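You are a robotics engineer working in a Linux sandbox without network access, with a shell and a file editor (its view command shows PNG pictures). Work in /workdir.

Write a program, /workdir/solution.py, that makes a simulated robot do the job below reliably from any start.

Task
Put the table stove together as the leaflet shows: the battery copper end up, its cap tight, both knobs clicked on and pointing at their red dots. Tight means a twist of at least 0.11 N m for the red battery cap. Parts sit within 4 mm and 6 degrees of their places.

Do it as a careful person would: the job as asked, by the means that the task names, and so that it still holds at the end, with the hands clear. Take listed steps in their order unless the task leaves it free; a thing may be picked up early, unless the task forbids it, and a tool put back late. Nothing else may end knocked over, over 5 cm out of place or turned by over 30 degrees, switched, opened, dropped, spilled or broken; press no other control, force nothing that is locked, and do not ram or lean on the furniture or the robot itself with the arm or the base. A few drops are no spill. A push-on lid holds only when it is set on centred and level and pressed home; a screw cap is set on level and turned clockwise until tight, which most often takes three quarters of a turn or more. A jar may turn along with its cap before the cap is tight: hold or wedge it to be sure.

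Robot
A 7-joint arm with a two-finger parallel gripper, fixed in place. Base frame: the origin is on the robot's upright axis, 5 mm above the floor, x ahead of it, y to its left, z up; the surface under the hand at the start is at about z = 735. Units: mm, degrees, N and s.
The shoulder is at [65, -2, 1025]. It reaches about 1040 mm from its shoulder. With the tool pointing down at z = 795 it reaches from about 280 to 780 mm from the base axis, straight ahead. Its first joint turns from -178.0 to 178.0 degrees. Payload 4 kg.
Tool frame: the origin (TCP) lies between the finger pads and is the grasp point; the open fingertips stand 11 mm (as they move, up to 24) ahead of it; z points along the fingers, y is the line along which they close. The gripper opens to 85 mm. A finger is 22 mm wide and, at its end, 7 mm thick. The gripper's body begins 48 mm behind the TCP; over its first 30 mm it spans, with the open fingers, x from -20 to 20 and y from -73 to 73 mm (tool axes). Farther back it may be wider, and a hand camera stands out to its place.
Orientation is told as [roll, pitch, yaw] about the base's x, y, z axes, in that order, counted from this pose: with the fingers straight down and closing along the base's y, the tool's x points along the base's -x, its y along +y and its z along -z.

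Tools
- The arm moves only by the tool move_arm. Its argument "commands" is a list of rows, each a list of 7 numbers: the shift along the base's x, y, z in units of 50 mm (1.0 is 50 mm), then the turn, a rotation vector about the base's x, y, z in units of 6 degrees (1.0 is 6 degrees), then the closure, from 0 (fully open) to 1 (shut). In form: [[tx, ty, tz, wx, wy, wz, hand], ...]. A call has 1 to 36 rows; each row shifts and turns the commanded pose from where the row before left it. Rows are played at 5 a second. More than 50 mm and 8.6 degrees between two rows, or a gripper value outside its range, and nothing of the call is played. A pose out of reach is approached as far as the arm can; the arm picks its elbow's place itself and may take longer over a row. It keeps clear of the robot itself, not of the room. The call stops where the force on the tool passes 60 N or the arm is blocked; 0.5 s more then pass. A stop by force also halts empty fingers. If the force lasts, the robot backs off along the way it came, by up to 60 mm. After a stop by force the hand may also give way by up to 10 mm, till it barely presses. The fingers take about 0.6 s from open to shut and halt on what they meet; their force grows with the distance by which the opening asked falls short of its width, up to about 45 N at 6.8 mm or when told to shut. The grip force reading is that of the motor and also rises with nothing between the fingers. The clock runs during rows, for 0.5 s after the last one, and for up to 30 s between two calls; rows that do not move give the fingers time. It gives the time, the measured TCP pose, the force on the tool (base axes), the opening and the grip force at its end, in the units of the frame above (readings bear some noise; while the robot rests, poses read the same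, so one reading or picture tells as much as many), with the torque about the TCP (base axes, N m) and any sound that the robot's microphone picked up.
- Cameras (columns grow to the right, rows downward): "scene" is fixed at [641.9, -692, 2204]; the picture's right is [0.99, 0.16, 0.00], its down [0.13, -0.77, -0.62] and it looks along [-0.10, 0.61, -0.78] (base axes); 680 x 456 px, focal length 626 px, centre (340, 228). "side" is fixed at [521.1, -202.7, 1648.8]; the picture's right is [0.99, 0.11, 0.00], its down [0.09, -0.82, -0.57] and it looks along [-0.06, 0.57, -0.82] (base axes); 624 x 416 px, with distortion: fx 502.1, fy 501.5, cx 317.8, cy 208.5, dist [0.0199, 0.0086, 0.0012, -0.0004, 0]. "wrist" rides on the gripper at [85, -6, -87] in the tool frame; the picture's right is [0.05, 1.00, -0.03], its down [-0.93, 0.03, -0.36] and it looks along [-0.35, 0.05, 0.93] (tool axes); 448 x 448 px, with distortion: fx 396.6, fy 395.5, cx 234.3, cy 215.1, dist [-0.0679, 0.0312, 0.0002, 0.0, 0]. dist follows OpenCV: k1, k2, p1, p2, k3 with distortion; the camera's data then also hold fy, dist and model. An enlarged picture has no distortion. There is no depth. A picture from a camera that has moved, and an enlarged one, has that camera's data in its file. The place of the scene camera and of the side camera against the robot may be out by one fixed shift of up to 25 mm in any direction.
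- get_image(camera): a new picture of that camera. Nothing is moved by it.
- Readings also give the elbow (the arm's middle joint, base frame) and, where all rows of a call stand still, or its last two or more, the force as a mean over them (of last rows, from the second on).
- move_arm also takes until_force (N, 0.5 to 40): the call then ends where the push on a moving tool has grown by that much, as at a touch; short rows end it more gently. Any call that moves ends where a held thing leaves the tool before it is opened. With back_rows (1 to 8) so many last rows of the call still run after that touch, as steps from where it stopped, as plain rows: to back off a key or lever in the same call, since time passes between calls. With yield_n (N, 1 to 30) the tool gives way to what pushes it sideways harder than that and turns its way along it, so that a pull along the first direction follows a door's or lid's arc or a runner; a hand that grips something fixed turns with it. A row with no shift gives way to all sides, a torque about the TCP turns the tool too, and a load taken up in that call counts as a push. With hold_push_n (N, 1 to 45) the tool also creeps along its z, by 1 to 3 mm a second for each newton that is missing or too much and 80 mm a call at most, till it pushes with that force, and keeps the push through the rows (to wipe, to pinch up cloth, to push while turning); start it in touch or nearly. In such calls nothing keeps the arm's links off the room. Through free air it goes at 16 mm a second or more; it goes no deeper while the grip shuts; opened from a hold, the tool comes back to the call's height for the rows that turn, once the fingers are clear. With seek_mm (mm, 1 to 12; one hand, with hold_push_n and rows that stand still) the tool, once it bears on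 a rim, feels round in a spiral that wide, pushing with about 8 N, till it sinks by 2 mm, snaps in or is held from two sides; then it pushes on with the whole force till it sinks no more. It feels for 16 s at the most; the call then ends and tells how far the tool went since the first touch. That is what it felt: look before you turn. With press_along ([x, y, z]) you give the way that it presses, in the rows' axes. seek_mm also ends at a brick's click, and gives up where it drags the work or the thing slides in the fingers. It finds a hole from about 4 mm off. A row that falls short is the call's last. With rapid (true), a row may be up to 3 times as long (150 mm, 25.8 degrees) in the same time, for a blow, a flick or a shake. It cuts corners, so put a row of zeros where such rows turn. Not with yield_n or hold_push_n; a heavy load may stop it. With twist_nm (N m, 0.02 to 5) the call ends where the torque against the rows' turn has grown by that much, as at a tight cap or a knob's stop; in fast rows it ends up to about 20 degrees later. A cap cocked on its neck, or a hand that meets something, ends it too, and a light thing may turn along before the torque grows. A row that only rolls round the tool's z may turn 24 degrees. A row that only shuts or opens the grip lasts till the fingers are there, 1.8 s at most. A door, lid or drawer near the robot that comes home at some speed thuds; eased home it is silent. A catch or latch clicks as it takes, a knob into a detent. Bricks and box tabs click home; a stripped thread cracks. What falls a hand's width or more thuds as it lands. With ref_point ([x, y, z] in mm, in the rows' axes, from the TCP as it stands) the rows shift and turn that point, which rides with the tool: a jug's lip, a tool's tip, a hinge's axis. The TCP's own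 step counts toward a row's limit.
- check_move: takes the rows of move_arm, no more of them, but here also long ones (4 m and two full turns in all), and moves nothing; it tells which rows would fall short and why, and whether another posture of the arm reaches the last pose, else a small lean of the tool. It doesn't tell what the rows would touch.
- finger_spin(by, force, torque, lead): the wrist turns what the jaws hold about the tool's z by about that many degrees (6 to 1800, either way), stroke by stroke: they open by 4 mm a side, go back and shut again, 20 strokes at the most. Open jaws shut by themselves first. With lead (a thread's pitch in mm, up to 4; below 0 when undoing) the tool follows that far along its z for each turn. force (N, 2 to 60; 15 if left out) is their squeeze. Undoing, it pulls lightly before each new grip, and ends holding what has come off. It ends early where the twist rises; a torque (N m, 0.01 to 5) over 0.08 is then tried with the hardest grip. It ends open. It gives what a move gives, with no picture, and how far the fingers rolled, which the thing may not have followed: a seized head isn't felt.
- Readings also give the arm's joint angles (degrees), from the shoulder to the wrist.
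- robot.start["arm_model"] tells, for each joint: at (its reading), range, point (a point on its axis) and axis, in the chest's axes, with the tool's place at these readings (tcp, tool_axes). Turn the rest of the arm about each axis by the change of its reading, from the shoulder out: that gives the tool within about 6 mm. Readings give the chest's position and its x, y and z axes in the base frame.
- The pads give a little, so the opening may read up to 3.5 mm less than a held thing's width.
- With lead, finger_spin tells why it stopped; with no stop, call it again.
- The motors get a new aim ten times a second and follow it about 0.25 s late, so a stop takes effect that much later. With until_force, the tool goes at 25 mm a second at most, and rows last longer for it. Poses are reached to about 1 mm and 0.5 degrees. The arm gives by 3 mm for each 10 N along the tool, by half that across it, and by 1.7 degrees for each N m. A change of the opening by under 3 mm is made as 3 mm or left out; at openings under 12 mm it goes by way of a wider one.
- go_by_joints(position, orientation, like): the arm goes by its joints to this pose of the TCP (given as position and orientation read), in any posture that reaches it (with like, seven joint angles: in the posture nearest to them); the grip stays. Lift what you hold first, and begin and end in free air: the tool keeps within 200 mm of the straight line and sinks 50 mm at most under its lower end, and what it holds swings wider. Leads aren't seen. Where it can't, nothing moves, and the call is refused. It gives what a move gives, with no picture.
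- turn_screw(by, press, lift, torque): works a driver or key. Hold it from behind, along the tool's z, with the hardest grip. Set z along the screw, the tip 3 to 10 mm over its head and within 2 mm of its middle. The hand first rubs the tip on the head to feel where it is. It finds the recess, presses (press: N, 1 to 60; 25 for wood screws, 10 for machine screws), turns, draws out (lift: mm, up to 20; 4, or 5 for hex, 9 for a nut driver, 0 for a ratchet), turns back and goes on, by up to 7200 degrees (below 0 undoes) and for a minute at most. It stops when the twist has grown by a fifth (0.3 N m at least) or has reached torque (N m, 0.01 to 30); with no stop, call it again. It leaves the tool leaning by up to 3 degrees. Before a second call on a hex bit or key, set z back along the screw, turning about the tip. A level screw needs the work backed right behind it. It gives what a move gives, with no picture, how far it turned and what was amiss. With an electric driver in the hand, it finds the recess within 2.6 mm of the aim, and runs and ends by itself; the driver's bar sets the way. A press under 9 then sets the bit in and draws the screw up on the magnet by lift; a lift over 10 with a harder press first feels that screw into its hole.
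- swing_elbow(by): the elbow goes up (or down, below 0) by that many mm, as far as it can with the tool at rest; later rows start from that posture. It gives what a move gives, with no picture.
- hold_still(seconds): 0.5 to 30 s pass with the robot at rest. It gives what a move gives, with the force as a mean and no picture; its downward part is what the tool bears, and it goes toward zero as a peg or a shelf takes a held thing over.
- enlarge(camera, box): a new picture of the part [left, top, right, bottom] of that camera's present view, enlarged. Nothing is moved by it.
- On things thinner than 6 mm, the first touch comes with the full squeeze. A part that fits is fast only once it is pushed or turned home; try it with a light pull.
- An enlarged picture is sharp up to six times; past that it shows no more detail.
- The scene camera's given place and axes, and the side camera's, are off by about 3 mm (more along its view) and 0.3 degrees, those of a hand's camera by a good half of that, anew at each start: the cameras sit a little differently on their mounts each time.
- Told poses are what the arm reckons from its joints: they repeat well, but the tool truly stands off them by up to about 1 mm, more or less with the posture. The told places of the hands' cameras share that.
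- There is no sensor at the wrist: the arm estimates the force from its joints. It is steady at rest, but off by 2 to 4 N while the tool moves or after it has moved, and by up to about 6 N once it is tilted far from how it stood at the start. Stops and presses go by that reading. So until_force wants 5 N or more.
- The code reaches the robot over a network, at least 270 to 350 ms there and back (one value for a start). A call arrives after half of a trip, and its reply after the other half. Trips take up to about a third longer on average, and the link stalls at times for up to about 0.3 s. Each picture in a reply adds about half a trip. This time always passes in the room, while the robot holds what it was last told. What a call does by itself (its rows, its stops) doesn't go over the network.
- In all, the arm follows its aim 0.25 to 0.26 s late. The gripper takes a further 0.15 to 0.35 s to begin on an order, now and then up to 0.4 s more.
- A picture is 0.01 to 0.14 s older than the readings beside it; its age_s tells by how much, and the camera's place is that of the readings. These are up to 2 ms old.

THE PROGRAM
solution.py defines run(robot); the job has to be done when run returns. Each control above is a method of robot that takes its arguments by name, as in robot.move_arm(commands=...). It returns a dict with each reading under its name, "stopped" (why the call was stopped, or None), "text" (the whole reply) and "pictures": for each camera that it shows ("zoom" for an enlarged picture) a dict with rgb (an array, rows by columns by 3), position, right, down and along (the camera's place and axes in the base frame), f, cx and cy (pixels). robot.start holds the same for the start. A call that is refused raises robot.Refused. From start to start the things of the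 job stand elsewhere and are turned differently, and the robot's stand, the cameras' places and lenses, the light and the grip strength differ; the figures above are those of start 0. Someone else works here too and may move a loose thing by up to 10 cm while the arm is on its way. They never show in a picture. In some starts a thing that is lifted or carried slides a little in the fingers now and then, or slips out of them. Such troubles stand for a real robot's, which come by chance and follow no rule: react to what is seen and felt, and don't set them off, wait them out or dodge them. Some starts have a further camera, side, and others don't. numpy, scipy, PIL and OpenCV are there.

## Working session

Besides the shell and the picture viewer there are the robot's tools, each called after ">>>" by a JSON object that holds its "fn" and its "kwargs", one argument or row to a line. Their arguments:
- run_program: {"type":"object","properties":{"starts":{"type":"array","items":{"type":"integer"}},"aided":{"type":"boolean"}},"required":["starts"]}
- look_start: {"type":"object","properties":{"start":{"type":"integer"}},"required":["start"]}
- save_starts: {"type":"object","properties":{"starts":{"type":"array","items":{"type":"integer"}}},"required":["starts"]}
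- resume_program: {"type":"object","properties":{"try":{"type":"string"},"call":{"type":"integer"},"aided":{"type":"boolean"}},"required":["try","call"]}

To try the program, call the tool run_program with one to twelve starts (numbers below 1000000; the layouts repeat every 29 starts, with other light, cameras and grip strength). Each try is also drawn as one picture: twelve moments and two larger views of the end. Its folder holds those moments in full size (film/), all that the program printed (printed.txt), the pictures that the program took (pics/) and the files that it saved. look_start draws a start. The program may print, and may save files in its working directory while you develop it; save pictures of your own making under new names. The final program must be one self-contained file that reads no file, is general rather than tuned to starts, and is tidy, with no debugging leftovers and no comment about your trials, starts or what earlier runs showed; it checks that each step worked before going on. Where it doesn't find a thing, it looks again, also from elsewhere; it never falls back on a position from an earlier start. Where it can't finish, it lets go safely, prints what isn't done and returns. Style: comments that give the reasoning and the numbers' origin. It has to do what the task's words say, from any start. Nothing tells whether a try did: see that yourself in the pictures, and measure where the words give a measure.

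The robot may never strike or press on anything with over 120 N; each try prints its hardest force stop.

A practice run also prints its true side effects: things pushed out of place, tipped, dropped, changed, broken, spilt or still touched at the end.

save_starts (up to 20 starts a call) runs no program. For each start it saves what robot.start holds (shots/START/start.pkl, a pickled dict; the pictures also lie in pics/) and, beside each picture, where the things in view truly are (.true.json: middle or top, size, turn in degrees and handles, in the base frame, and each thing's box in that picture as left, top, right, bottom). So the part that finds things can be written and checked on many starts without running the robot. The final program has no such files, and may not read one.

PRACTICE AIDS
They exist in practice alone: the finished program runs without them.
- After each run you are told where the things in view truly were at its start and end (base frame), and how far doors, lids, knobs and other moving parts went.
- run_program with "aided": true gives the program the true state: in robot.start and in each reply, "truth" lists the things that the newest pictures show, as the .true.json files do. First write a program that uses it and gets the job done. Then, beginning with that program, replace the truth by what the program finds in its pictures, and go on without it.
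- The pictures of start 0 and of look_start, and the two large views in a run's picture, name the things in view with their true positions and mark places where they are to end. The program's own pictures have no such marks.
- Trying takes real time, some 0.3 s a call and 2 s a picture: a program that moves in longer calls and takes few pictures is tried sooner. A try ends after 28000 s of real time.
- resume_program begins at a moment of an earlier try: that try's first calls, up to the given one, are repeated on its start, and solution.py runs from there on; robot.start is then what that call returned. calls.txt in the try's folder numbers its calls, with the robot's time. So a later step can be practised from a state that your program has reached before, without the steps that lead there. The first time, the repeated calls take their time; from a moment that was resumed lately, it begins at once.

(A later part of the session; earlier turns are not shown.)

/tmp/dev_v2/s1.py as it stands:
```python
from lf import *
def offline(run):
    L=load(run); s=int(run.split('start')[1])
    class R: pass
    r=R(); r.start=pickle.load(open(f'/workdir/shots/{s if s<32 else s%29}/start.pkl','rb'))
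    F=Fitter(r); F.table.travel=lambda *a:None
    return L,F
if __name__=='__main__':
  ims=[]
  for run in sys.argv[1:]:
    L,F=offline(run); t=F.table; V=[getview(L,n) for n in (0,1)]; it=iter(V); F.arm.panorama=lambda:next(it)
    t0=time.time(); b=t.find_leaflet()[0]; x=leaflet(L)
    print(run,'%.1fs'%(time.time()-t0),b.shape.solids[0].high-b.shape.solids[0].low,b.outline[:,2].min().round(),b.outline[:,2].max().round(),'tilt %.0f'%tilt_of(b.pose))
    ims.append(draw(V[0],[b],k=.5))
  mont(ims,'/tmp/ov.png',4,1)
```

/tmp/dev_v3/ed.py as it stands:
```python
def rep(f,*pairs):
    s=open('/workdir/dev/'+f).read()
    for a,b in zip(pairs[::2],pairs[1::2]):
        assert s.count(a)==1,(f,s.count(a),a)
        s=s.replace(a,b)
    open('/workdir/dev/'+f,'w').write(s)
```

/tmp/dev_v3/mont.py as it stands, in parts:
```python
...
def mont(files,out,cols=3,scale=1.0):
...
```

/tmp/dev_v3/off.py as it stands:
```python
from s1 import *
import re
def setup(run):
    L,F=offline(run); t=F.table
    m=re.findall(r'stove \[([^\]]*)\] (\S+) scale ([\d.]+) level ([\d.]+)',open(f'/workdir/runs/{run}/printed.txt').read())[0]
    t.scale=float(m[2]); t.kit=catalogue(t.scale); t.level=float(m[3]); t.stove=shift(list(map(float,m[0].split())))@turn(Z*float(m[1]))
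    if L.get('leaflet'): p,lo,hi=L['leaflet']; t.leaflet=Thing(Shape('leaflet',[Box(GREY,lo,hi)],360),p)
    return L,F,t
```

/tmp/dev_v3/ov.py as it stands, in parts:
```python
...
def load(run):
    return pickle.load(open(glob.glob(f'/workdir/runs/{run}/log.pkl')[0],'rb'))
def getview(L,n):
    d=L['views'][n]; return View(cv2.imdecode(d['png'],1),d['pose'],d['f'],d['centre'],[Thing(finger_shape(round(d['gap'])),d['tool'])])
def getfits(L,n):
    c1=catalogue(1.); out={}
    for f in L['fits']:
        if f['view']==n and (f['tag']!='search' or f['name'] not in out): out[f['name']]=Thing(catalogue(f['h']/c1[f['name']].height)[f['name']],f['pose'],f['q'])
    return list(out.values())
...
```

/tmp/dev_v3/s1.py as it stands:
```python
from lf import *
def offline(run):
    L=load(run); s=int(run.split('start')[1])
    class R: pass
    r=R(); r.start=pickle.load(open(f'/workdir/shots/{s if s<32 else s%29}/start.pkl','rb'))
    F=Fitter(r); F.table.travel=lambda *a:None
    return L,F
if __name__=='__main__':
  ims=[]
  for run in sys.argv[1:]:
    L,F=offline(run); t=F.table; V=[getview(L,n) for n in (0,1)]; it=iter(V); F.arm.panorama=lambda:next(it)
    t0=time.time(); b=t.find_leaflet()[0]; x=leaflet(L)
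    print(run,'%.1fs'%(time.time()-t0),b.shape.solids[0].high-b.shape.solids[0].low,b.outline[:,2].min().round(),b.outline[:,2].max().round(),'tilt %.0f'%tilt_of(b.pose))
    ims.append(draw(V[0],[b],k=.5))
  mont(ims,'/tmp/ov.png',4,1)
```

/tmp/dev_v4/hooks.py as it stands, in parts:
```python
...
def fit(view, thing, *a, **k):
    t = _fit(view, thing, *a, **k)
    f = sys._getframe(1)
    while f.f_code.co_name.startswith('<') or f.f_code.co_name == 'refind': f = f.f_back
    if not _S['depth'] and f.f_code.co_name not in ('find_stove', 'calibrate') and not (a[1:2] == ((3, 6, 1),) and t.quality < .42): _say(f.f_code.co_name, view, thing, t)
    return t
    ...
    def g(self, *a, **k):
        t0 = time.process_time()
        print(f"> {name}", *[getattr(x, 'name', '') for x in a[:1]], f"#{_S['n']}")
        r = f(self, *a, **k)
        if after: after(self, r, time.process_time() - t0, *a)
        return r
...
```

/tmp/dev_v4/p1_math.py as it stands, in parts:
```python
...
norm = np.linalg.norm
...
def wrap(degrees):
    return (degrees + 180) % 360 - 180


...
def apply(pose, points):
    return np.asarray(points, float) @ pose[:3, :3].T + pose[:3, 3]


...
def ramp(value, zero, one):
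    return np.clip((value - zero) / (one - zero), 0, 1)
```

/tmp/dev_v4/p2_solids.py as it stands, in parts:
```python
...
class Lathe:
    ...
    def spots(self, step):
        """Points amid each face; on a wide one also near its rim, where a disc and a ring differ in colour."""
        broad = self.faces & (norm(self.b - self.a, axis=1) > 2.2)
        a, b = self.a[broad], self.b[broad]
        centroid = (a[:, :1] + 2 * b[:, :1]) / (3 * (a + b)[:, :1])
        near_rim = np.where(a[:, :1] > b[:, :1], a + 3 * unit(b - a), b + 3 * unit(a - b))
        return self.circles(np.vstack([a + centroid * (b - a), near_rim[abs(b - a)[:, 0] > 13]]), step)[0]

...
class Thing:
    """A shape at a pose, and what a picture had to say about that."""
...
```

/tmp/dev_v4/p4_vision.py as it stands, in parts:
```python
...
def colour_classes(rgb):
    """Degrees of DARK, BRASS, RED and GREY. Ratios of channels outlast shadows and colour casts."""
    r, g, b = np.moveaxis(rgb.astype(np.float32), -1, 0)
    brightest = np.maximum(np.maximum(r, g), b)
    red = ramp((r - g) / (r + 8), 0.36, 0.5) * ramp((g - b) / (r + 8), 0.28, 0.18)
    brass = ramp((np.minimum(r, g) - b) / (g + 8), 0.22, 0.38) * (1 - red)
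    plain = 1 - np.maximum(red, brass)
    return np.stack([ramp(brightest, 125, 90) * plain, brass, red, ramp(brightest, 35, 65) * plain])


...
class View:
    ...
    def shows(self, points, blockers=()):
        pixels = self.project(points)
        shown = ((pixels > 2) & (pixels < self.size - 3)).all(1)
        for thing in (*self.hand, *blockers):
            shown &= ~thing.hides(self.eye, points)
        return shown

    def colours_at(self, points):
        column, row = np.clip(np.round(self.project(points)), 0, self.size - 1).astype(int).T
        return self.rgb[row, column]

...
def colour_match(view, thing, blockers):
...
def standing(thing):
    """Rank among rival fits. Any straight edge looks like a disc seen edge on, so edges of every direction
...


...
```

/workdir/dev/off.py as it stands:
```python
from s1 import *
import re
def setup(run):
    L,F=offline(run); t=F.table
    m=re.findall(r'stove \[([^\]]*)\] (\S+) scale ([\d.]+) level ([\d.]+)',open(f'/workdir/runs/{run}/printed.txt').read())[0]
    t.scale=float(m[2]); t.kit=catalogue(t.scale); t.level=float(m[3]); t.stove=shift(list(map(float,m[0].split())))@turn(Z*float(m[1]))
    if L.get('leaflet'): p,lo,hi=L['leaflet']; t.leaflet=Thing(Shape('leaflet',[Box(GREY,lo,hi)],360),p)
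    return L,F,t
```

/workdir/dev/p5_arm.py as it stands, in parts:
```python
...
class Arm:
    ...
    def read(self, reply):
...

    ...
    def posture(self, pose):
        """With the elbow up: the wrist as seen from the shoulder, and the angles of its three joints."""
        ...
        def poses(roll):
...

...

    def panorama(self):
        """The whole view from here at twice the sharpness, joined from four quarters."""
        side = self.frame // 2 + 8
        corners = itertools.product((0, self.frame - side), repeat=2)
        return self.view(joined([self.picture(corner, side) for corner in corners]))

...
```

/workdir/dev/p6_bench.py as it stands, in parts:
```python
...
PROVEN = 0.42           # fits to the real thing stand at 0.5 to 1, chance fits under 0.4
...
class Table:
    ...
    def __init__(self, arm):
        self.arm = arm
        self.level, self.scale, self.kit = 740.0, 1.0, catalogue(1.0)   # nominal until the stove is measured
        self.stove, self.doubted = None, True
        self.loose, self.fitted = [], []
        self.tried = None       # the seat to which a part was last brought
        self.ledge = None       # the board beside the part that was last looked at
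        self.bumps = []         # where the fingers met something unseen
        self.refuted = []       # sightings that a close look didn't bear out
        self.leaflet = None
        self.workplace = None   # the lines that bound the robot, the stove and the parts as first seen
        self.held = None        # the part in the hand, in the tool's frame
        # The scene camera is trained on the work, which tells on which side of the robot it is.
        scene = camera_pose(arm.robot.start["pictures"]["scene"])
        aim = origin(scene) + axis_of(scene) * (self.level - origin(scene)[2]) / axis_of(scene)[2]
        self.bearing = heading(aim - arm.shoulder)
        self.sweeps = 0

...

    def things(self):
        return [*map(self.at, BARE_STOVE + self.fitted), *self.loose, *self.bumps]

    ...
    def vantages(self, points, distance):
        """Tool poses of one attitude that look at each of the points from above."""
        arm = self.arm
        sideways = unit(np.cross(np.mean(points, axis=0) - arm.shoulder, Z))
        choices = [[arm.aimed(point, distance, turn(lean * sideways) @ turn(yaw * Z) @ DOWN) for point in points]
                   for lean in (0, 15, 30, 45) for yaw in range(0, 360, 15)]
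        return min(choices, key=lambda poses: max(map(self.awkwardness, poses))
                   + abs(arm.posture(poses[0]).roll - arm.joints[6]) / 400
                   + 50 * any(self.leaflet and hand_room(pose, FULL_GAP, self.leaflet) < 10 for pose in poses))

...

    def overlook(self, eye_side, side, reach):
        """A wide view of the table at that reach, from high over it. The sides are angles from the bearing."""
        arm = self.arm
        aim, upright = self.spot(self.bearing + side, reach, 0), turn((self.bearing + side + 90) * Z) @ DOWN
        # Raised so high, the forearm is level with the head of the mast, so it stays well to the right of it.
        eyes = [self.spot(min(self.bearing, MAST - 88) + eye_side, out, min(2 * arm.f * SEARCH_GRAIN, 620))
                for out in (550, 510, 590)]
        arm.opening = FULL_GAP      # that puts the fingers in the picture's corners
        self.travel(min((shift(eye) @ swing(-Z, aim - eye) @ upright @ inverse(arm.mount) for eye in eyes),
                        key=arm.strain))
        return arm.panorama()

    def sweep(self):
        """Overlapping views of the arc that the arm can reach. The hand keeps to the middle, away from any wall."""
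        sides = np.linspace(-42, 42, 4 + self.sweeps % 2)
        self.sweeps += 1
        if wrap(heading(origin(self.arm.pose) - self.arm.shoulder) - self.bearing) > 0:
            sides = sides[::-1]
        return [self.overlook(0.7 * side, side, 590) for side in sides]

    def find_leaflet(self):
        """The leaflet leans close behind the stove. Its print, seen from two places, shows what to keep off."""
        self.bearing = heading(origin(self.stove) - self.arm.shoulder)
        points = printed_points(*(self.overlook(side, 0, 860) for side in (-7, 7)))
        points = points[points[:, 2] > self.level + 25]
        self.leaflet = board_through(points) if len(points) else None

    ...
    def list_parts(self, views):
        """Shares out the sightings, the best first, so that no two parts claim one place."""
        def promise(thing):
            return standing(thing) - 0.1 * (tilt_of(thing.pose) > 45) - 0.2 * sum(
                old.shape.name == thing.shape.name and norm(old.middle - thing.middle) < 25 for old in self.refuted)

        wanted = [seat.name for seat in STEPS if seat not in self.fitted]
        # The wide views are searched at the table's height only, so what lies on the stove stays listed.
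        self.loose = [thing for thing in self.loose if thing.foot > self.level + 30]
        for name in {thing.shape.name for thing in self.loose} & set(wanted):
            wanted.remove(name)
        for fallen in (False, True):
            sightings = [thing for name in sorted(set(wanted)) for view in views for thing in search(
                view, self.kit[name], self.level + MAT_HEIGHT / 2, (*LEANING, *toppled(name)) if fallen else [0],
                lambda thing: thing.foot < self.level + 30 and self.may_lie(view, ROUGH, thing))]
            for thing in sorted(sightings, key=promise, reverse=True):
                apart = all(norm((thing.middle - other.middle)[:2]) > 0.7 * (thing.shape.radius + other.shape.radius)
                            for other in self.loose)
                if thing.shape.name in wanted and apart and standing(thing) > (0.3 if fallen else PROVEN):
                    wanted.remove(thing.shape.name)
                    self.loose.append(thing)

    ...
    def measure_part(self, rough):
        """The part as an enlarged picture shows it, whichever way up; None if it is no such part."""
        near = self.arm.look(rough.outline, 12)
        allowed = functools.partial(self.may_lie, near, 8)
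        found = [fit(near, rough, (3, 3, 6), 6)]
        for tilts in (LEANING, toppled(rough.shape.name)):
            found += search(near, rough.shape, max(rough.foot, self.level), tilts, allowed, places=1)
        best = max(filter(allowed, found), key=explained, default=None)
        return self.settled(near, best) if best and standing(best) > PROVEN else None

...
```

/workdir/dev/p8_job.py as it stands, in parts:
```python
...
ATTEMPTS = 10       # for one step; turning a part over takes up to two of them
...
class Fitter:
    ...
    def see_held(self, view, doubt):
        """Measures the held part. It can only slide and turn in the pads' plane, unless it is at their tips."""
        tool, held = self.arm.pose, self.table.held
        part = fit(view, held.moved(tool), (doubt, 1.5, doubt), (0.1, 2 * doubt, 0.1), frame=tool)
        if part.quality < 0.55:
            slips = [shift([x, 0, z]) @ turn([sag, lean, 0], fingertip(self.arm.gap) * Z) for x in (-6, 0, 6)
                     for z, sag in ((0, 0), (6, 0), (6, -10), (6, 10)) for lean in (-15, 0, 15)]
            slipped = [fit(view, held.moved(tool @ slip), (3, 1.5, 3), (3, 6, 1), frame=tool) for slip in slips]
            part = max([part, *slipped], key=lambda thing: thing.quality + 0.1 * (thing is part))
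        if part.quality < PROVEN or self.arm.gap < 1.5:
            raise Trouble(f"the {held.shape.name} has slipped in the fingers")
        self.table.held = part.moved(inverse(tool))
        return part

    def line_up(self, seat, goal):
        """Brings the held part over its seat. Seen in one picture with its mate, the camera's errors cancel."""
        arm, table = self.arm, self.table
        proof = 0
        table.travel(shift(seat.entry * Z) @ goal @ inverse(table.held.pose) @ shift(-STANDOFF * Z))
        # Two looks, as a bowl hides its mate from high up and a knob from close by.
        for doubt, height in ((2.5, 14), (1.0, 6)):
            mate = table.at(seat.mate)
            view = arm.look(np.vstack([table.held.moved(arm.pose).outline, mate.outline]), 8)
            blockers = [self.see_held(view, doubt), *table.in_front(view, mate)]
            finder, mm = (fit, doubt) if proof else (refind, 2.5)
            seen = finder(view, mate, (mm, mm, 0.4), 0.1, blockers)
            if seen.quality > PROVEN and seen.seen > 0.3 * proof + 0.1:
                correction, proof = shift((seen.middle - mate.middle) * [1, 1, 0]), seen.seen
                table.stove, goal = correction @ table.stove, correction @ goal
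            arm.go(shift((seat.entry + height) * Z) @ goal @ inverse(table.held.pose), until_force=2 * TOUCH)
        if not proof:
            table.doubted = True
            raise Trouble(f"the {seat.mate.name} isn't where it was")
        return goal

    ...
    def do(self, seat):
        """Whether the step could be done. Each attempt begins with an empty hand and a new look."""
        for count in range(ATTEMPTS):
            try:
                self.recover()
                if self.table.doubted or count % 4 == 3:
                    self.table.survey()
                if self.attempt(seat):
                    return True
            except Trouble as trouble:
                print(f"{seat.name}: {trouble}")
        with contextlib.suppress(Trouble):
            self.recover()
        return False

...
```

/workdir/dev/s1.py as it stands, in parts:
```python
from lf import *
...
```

View /tmp/ov.png

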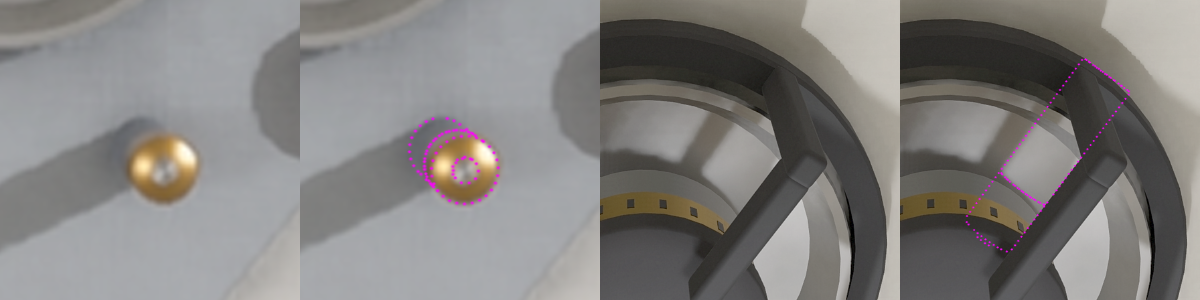

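```bash
cd /workdir/dev; export OMP_NUM_THREADS=1 OPENBLAS_NUM_THREADS=1; python3 - <<'E'
from ed import rep
rep('p5_arm.py','''    def panorama(self):
        """The whole view from here at twice the sharpness, joined from four quarters."""
        side = self.frame // 2 + 8
        corners = itertools.product((0, self.frame - side), repeat=2)''','''    def panorama(self, zoom):
        """The whole view from here, that many times as sharp: joined from enlarged tiles."""
        side = self.frame // zoom + 8
        corners = itertools.product(np.linspace(0, self.frame - side, zoom).round(), repeat=2)''')
rep('p6_bench.py','''    def overlook(self, eye_side, side, reach):''','''    def overlook(self, eye_side, side, reach, zoom):''',
'''        return arm.panorama()''','''        return arm.panorama(zoom)''',
'''self.overlook(0.7 * side, side, 590)''','''self.overlook(0.7 * side, side, 590, zoom=3)''',
'''self.overlook(side, 0, 860)''','''self.overlook(side, 0, 860, zoom=2)''',
'''standing(thing) > (0.3 if fallen else PROVEN):''','''standing(thing) > (0.25 if fallen else PROVEN):''')
rep('p2_solids.py','''on a wide one also near its rim, where a disc and a ring differ in colour."""''','''on a long one also near its rim, where a disc and a ring differ in colour."""''',
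'''near_rim[abs(b - a)[:, 0] > 13]]''','''near_rim[norm(b - a, axis=1) > 13]]''')
E
./build.sh; cat q4.py; cat > q9.py <<'E'
from off import *
L,F,t=setup('022_start104'); v=getview(L,86); f=getfits(L,86)[0]; f=Thing(t.kit['battery'],f.pose); print(colour_match(v,f,()))
import collections; D=collections.defaultdict(list)
for d in sorted(glob.glob('/workdir/runs/02[012]*/log.pkl')+glob.glob('/workdir/runs/01[78]*/log.pkl')):
    run=d.split('/')[-2]
    try: L,F,t=setup(run)
    except IndexError: continue
    for f in L['fits']:
        if f['tag']=='measure_part' and f['q']>.6:
            th=Thing(t.kit[f['name']],f['pose']); D[f['name'].split()[-1]].append([colour_match(getview(L,f['view']-k),th,()) for k in (0,1)])
for k,v in D.items(): print(k,len(v),np.percentile(v,[0,5,25],axis=0).T.round(2).tolist())
E
python3 q9.py
```

```text
1731 ../solution.py
from off import *
# surveys offline
for d in sorted(glob.glob('/workdir/runs/%s/log.pkl'%sys.argv[1])):
    run=d.split('/')[-2]
    try: L,F,t=setup(run)
    except Exception as e: print(run,e); continue
    V=[getview(L,n) for n in range(1,5)]; t0=time.process_time(); t.list_parts(V)
    T=[x for n in range(1,5) for x in L['views'][n]['truth']]
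    bad=[];low=[]
    for p in t.loose:
        e=min([norm(p.middle-x['centre']) for x in T if NAME.get(x['name'],x['name'])==p.shape.name]+[999])
        if e>22: bad.append((p.shape.name,round(e),round(standing(p),2),round(tilt_of(p.pose))))
        elif standing(p)<.5: low.append((p.shape.name,round(standing(p),2),round(p.quality,2),round(p.coloured,2),round(p.seen,2)))
    print(run,len(t.loose),'%.0fs'%(time.process_time()-t0),'BAD',bad,'low',low,flush=True)
0.7554112672805786
bowl 70 [[0.93, 1.0, 1.0], [0.81, 1.0, 1.0]]
head 67 [[0.65, 0.82, 0.97], [0.55, 0.69, 0.83]]
ring 64 [[0.64, 0.69, 0.81], [0.76, 0.82, 0.94]]
lid 63 [[1.0, 1.0, 1.0], [1.0, 1.0, 1.0]]
stand 44 [[1.0, 1.0, 1.0], [1.0, 1.0, 1.0]]
knob 65 [[1.0, 1.0, 1.0], [1.0, 1.0, 1.0]]
battery 34 [[0.77, 0.8, 0.91], [0.7, 0.77, 0.91]]
cap 29 [[0.48, 0.64, 0.88], [0.33, 0.52, 0.81]]
```

```bash
cd /workdir/dev; export OMP_NUM_THREADS=1 OPENBLAS_NUM_THREADS=1; cat > q9.py <<'E'
from off import *
import collections; D=collections.defaultdict(list)
for d in sorted(glob.glob('/workdir/runs/02*/log.pkl')+glob.glob('/workdir/runs/01[678]*/log.pkl')):
    run=d.split('/')[-2]
    try: L,F,t=setup(run)
    except IndexError: continue
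    for f in L['fits']:
        if f['tag']=='measure_part' and f['q']>.5:
            th=Thing(t.kit[f['name']],f['pose']); v=getview(L,f['view']); g=fit(v,th,1,1)
            sp=apply(g.pose,g.shape.spots); sh=v.shows(sp,(g,))
            D[f['name'].split()[-1]].append((standing(g),g.quality,g.weakest,g.coloured,run[1:3]+'_'+run[9:],cv2.resize(v.rgb,(200,200),interpolation=cv2.INTER_AREA)[...,::-1].copy(),v.colours_at(sp[sh]),g.shape.colours[sh]))
pickle.dump(dict(D),open('/tmp/q9.pkl','wb')); ims=[]
for k,v in D.items():
    v.sort(key=lambda x:x[0]); print(k,[(x[4],*[round(float(y),2) for y in x[:4]]) for x in v[:4]])
    for x in v[:4]: cv2.putText(x[5],x[4],(2,14),0,.5,(0,255,0),1); ims.append(x[5])
mont(ims,'/tmp/ov.png',8,1)
E
python3 q9.py
```

```text
bowl [('20_18', 0.66, 0.66, 0.56, 1.0), ('22_106', 0.72, 0.72, 0.67, 1.0), ('18_11', 0.73, 0.73, 0.72, 1.0), ('22_102', 0.76, 0.76, 0.77, 1.0)]
head [('21_22', 0.56, 0.7, 0.66, 0.8), ('18_5', 0.58, 0.9, 0.9, 0.65), ('20_18', 0.59, 0.74, 0.69, 0.79), ('22_100', 0.61, 0.84, 0.82, 0.73)]
ring [('20_18', 0.53, 0.82, 0.79, 0.64), ('18_15', 0.58, 0.85, 0.81, 0.68), ('20_19', 0.59, 0.87, 0.84, 0.69), ('21_19', 0.59, 0.88, 0.88, 0.68)]
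lid [('20_21', 0.53, 0.67, 0.43, 1.0), ('21_27', 0.54, 0.58, 0.43, 1.0), ('22_101', 0.55, 0.57, 0.55, 1.0), ('22_103', 0.57, 0.6, 0.49, 1.0)]
stand [('20_23', 0.53, 0.54, 0.5, 1.0), ('18_14', 0.53, 0.54, 0.51, 1.0), ('20_24', 0.54, 0.54, 0.46, 1.0), ('20_26', 0.54, 0.55, 0.52, 1.0)]
knob [('20_24', 0.6, 0.63, 0.53, 1.0), ('20_24', 0.64, 0.64, 0.62, 1.0), ('20_18', 0.64, 0.64, 0.61, 1.0), ('22_101', 0.65, 0.65, 0.64, 1.0)]
battery [('20_18', 0.65, 0.8, 0.73, 0.82), ('21_19', 0.69, 0.9, 0.87, 0.77), ('21_28', 0.7, 0.87, 0.82, 0.8), ('21_20', 0.71, 0.9, 0.88, 0.79)]
cap [('22_101', 0.35, 0.52, 0.46, 0.73), ('20_23', 0.42, 0.89, 0.88, 0.48), ('18_15', 0.44, 0.72, 0.69, 0.62), ('21_28', 0.57, 0.86, 0.82, 0.67)]
```

View /tmp/ov.png

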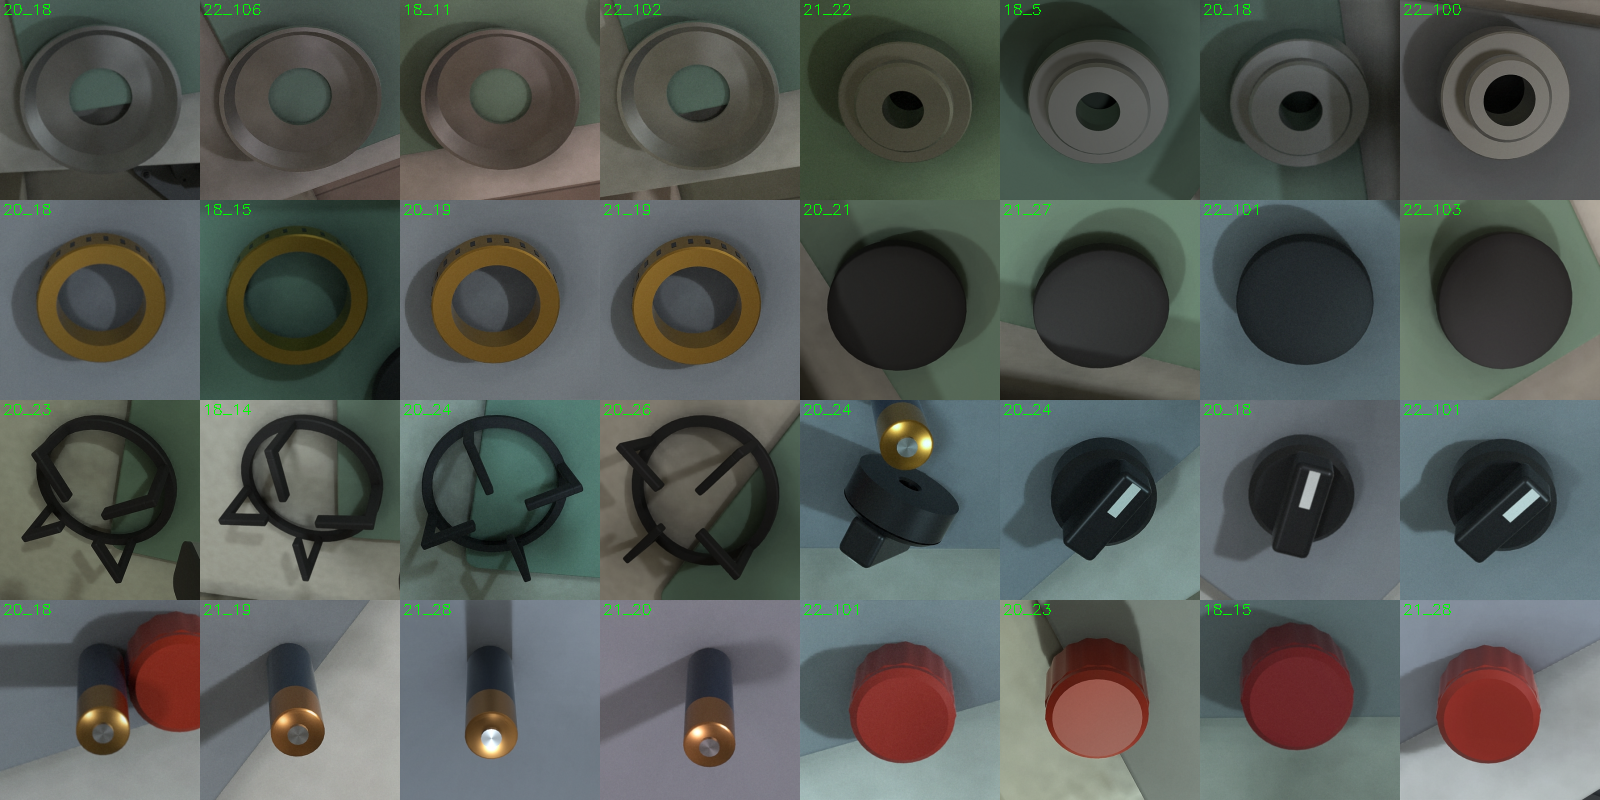

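```bash
cd /workdir/dev; export OMP_NUM_THREADS=1 OPENBLAS_NUM_THREADS=1; python3 - <<'E'
import pickle,numpy as np,cv2,glob,re,collections
D=pickle.load(open('/tmp/q9.pkl','rb'))
im=np.full((700,700,3),255,np.uint8)
P=lambda x,y:(int(100+x*650),int(600-y*650))
for t in np.arange(0,.9,.1):
    cv2.line(im,P(t,-.2),P(t,1),(220,220,220)); cv2.line(im,P(-.2,t),P(1,t),(220,220,220)); cv2.putText(im,'%.1f'%t,P(t,-.13),0,.4,0); cv2.putText(im,'%.1f'%t,P(-.14,t),0,.4,0)
for k,v in D.items():
    for x in v:
        r,g,b=x[6].astype(float).T
        for a,c,cl in zip((r-g)/(r+8),(g-b)/(r+8),x[7]):
            if cl: cv2.circle(im,P(a,c),0,{1:(0,160,0) if k=='ring' else (255,0,0),2:(0,0,255),3:(90,90,90)}[cl],-1)
cv2.imwrite('/tmp/ov.png',im)
Q=collections.defaultdict(list)
for f in sorted(glob.glob('../runs/02*/printed.txt')+glob.glob('../runs/01[78]*/printed.txt')):
    B={}
    for v,tag,name,q,s,c in re.findall(r'  v(\d+) (see_held|see_seated|line_up|screw_tight|measure_stove) (.*?) q(\S+) s(\S+) c(\S+)',open(f).read()):
        if float(s)>.28: B[v,tag,name]=max(B.get((v,tag,name),(0,0)),(float(q),float(c)))
    for (v,tag,name),(q,c) in B.items(): Q[tag,name.split()[-1]].append((q,c))
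for k in sorted(Q): a=np.array(Q[k]); print(k,len(a),np.sort(a[:,0])[:4],np.median(a[:,0]).round(2),'c',np.sort(a[:,1])[:3])
E
```

```text
('line_up', 'boss') 219 [0.15 0.2  0.22 0.23] 0.77 c [0.2 0.4 0.4]
('line_up', 'bowl') 158 [0.7  0.7  0.73 0.76] 0.9 c [0.1 0.2 0.2]
('line_up', 'head') 156 [0.49 0.56 0.57 0.62] 0.77 c [0.7 0.8 0.8]
('line_up', 'ring') 155 [0.59 0.66 0.67 0.68] 0.85 c [0.2 0.3 0.4]
('line_up', 'spindle') 120 [0.2  0.66 0.67 0.68] 0.78 c [0. 0. 0.]
('line_up', 'well') 154 [0.58 0.58 0.6  0.6 ] 0.71 c [0.5 0.6 0.7]
('measure_stove', 'boss') 90 [0.6  0.6  0.62 0.64] 0.85 c [1. 1. 1.]
('measure_stove', 'lid') 20 [0.54 0.55 0.57 0.58] 0.6 c [1. 1. 1.]
('measure_stove', 'well') 55 [0.66 0.66 0.67 0.67] 0.7 c [1. 1. 1.]
('screw_tight', 'cap') 601 [0.65 0.66 0.67 0.67] 0.79 c [0.1 0.1 0.1]
('see_held', 'battery') 44 [0.58 0.59 0.6  0.61] 0.72 c [0.3 0.3 0.4]
('see_held', 'bowl') 95 [0.62 0.63 0.65 0.65] 0.76 c [1. 1. 1.]
('see_held', 'cap') 44 [0.6  0.62 0.65 0.65] 0.74 c [0.1 0.1 0.1]
('see_held', 'head') 96 [0.65 0.65 0.67 0.7 ] 0.79 c [0.4 0.4 0.5]
('see_held', 'knob') 132 [0.55 0.56 0.62 0.63] 0.78 c [1. 1. 1.]
('see_held', 'lid') 92 [0.54 0.55 0.56 0.56] 0.66 c [1. 1. 1.]
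('see_held', 'ring') 92 [0.77 0.77 0.78 0.78] 0.88 c [0.7 0.7 0.8]
('see_held', 'stand') 92 [0.47 0.48 0.54 0.54] 0.64 c [1. 1. 1.]
('see_seated', 'battery') 38 [0.71 0.74 0.74 0.76] 0.82 c [0.8 0.8 0.9]
('see_seated', 'bowl') 78 [0.76 0.79 0.79 0.79] 0.88 c [1. 1. 1.]
('see_seated', 'cap') 38 [0.69 0.74 0.76 0.76] 0.83 c [0.5 0.7 0.7]
('see_seated', 'head') 79 [0.12 0.61 0.63 0.66] 0.85 c [0.9 0.9 0.9]
('see_seated', 'knob') 77 [0.62 0.65 0.69 0.72] 0.85 c [1. 1. 1.]
('see_seated', 'lid') 78 [0.63 0.67 0.68 0.69] 0.82 c [1. 1. 1.]
('see_seated', 'ring') 78 [0.77 0.77 0.78 0.8 ] 0.88 c [0.9 0.9 0.9]
('see_seated', 'stand') 154 [0.54 0.54 0.55 0.55] 0.63 c [1. 1. 1.]
```

View /tmp/ov.png

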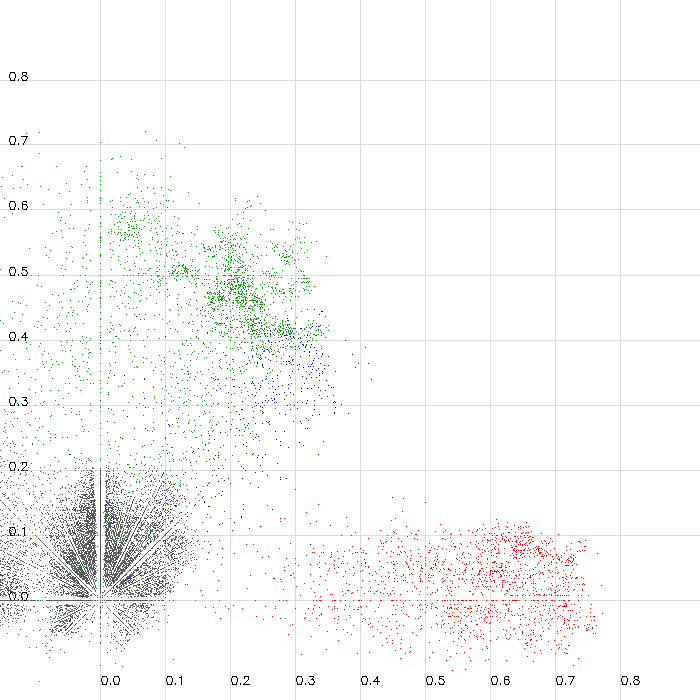

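```bash
cd /workdir/dev; export OMP_NUM_THREADS=1 OPENBLAS_NUM_THREADS=1; python3 - <<'E'
from ed import rep
rep('p4_vision.py','''    red = ramp((r - g) / (r + 8), 0.36, 0.5) * ramp((g - b) / (r + 8), 0.28, 0.18)''','''    red = ramp((r - g - 0.8 * np.maximum(g - b, 0)) / (r + 8), 0.15, 0.28)''')
rep('p6_bench.py','''        self.tried = None       # the seat to which a part was last brought
''','''        self.tried = None       # the seat to which a part was last brought
        self.misses = 0         # how many attempts at the present step have gone by
''','''    def things(self):
''','''    def convinced(self, quality):
        """Whether a fit is good enough. Poor light spoils every fit, so each new attempt asks for a little less."""
        return quality > PROVEN - 0.012 * self.misses

    def things(self):
''','''        """Tool poses of one attitude that look at each of the points from above."""
        arm = self.arm
''','''        """Tool poses of one attitude that look at each of the points from above."""
        arm = self.arm
        roll = wrap(137 * self.misses) if self.misses else arm.joints[6]    # glare and shadows differ by the side
''','''abs(arm.posture(poses[0]).roll - arm.joints[6]) / 400''','''abs(arm.posture(poses[0]).roll - roll) / 400''',
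'''        # The wide views are searched at the table's height only, so what lies on the stove stays listed.
        self.loose = [thing for thing in self.loose if thing.foot > self.level + 30]''',
'''        # The wide views are searched at the table's height only, so what lies on the stove stays listed for a while.
        self.loose = [thing for thing in self.loose if thing.foot > self.level + 30 and self.misses < 3]''',
'''if best and standing(best) > PROVEN else None''','''if best and self.convinced(standing(best)) else None''')
rep('p8_job.py','''        if part.quality < PROVEN or self.arm.gap < 1.5:''','''        if not self.table.convinced(part.quality) or self.arm.gap < 1.5:''',
'''            if seen.quality > PROVEN and seen.seen > 0.3 * proof + 0.1:''','''            if table.convinced(seen.quality) and seen.seen > 0.3 * proof + 0.1:''',
'''        for count in range(ATTEMPTS):
''','''        for count in range(ATTEMPTS):
            self.table.misses = count
''')
E
./build.sh; (python3 q9.py | grep -E "^(cap|battery|ring|head)"; python3 q4.py '01[67]*' ) > /tmp/a.txt 2>&1 & timeout 560 python3 q4.py '02[02]*' > /tmp/b.txt; wait; cat /tmp/a.txt /tmp/b.txt | sed 's/np.float64//g' | cut -c1-250
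```

```text
1738 ../solution.py
Still running in the background as job /tmp/bash_jobs.1000/7f4060cce155 (pid 24085).
```

```bash
cat /tmp/bash_jobs.1000/7f4060cce155/stdout | cut -c1-200
```

```text
1738 ../solution.py
head [('21_22', 0.56, 0.7, 0.66, 0.8), ('18_5', 0.58, 0.9, 0.9, 0.65), ('20_18', 0.59, 0.74, 0.69, 0.79), ('22_100', 0.61, 0.84, 0.82, 0.73)]
ring [('20_18', 0.53, 0.82, 0.79, 0.64), ('18_15', 0.58, 0.85, 0.81, 0.68), ('20_19', 0.59, 0.87, 0.84, 0.69), ('21_19', 0.59, 0.88, 0.88, 0.68)]
battery [('20_18', 0.6, 0.8, 0.73, 0.75), ('21_19', 0.69, 0.9, 0.87, 0.77), ('21_28', 0.7, 0.87, 0.82, 0.8), ('21_20', 0.71, 0.9, 0.88, 0.79)]
cap [('22_101', 0.49, 0.52, 0.46, 1.0), ('20_18', 0.71, 0.71, 0.68, 1.0), ('18_15', 0.72, 0.72, 0.69, 1.0), ('22_102', 0.76, 0.76, 0.73, 1.0)]
016_start1 14 10s BAD [] low []
016_start10 14 13s BAD [] low []
016_start5 14 222s BAD [] low []
016_start7 14 20s BAD [('battery', 511, (0.52), 169)] low []
016_start9 14 13s BAD [] low []
017_start0 14 14s BAD [] low [('battery', (0.44), (0.63), 0.7, (1.0))]
017_start1 14 10s BAD [] low []
017_start13 14 134s BAD [] low []
017_start16 14 15s BAD [] low []
017_start17 14 152s BAD [] low [('battery', (0.33), (0.43), 0.77, (1.0))]
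017_start3 14 13s BAD [] low []
017_start4 14 22s BAD [] low [('battery', (0.39), (0.6), 0.89, (1.0))]
017_start9 14 16s BAD [] low []
020_start18 14 14s BAD [] low []
020_start19 14 14s BAD [] low []
020_start20 list index out of range
020_start21 14 15s BAD [] low []
020_start23 14 21s BAD [] low [('battery', (0.34), (0.37), 0.93, (1.0))]
020_start24 14 14s BAD [] low []
020_start25 14 14s BAD [] low []
020_start26 14 15s BAD [] low []
022_start100 14 126s BAD [] low []
022_start101 14 13s BAD [] low [('knob', (0.46), (0.47), 1.0, (1.0))]
022_start102 14 12s BAD [] low []
022_start103 14 13s BAD [] low [('battery', (0.43), (0.57), 0.76, (1.0))]
022_start104 14 122s BAD [] low []
022_start105 14 10s BAD [] low [('battery', (0.45), (0.63), 0.71, (1.0))]
022_start106 14 13s BAD [] low []
022_start107 14 13s BAD [] low []
```

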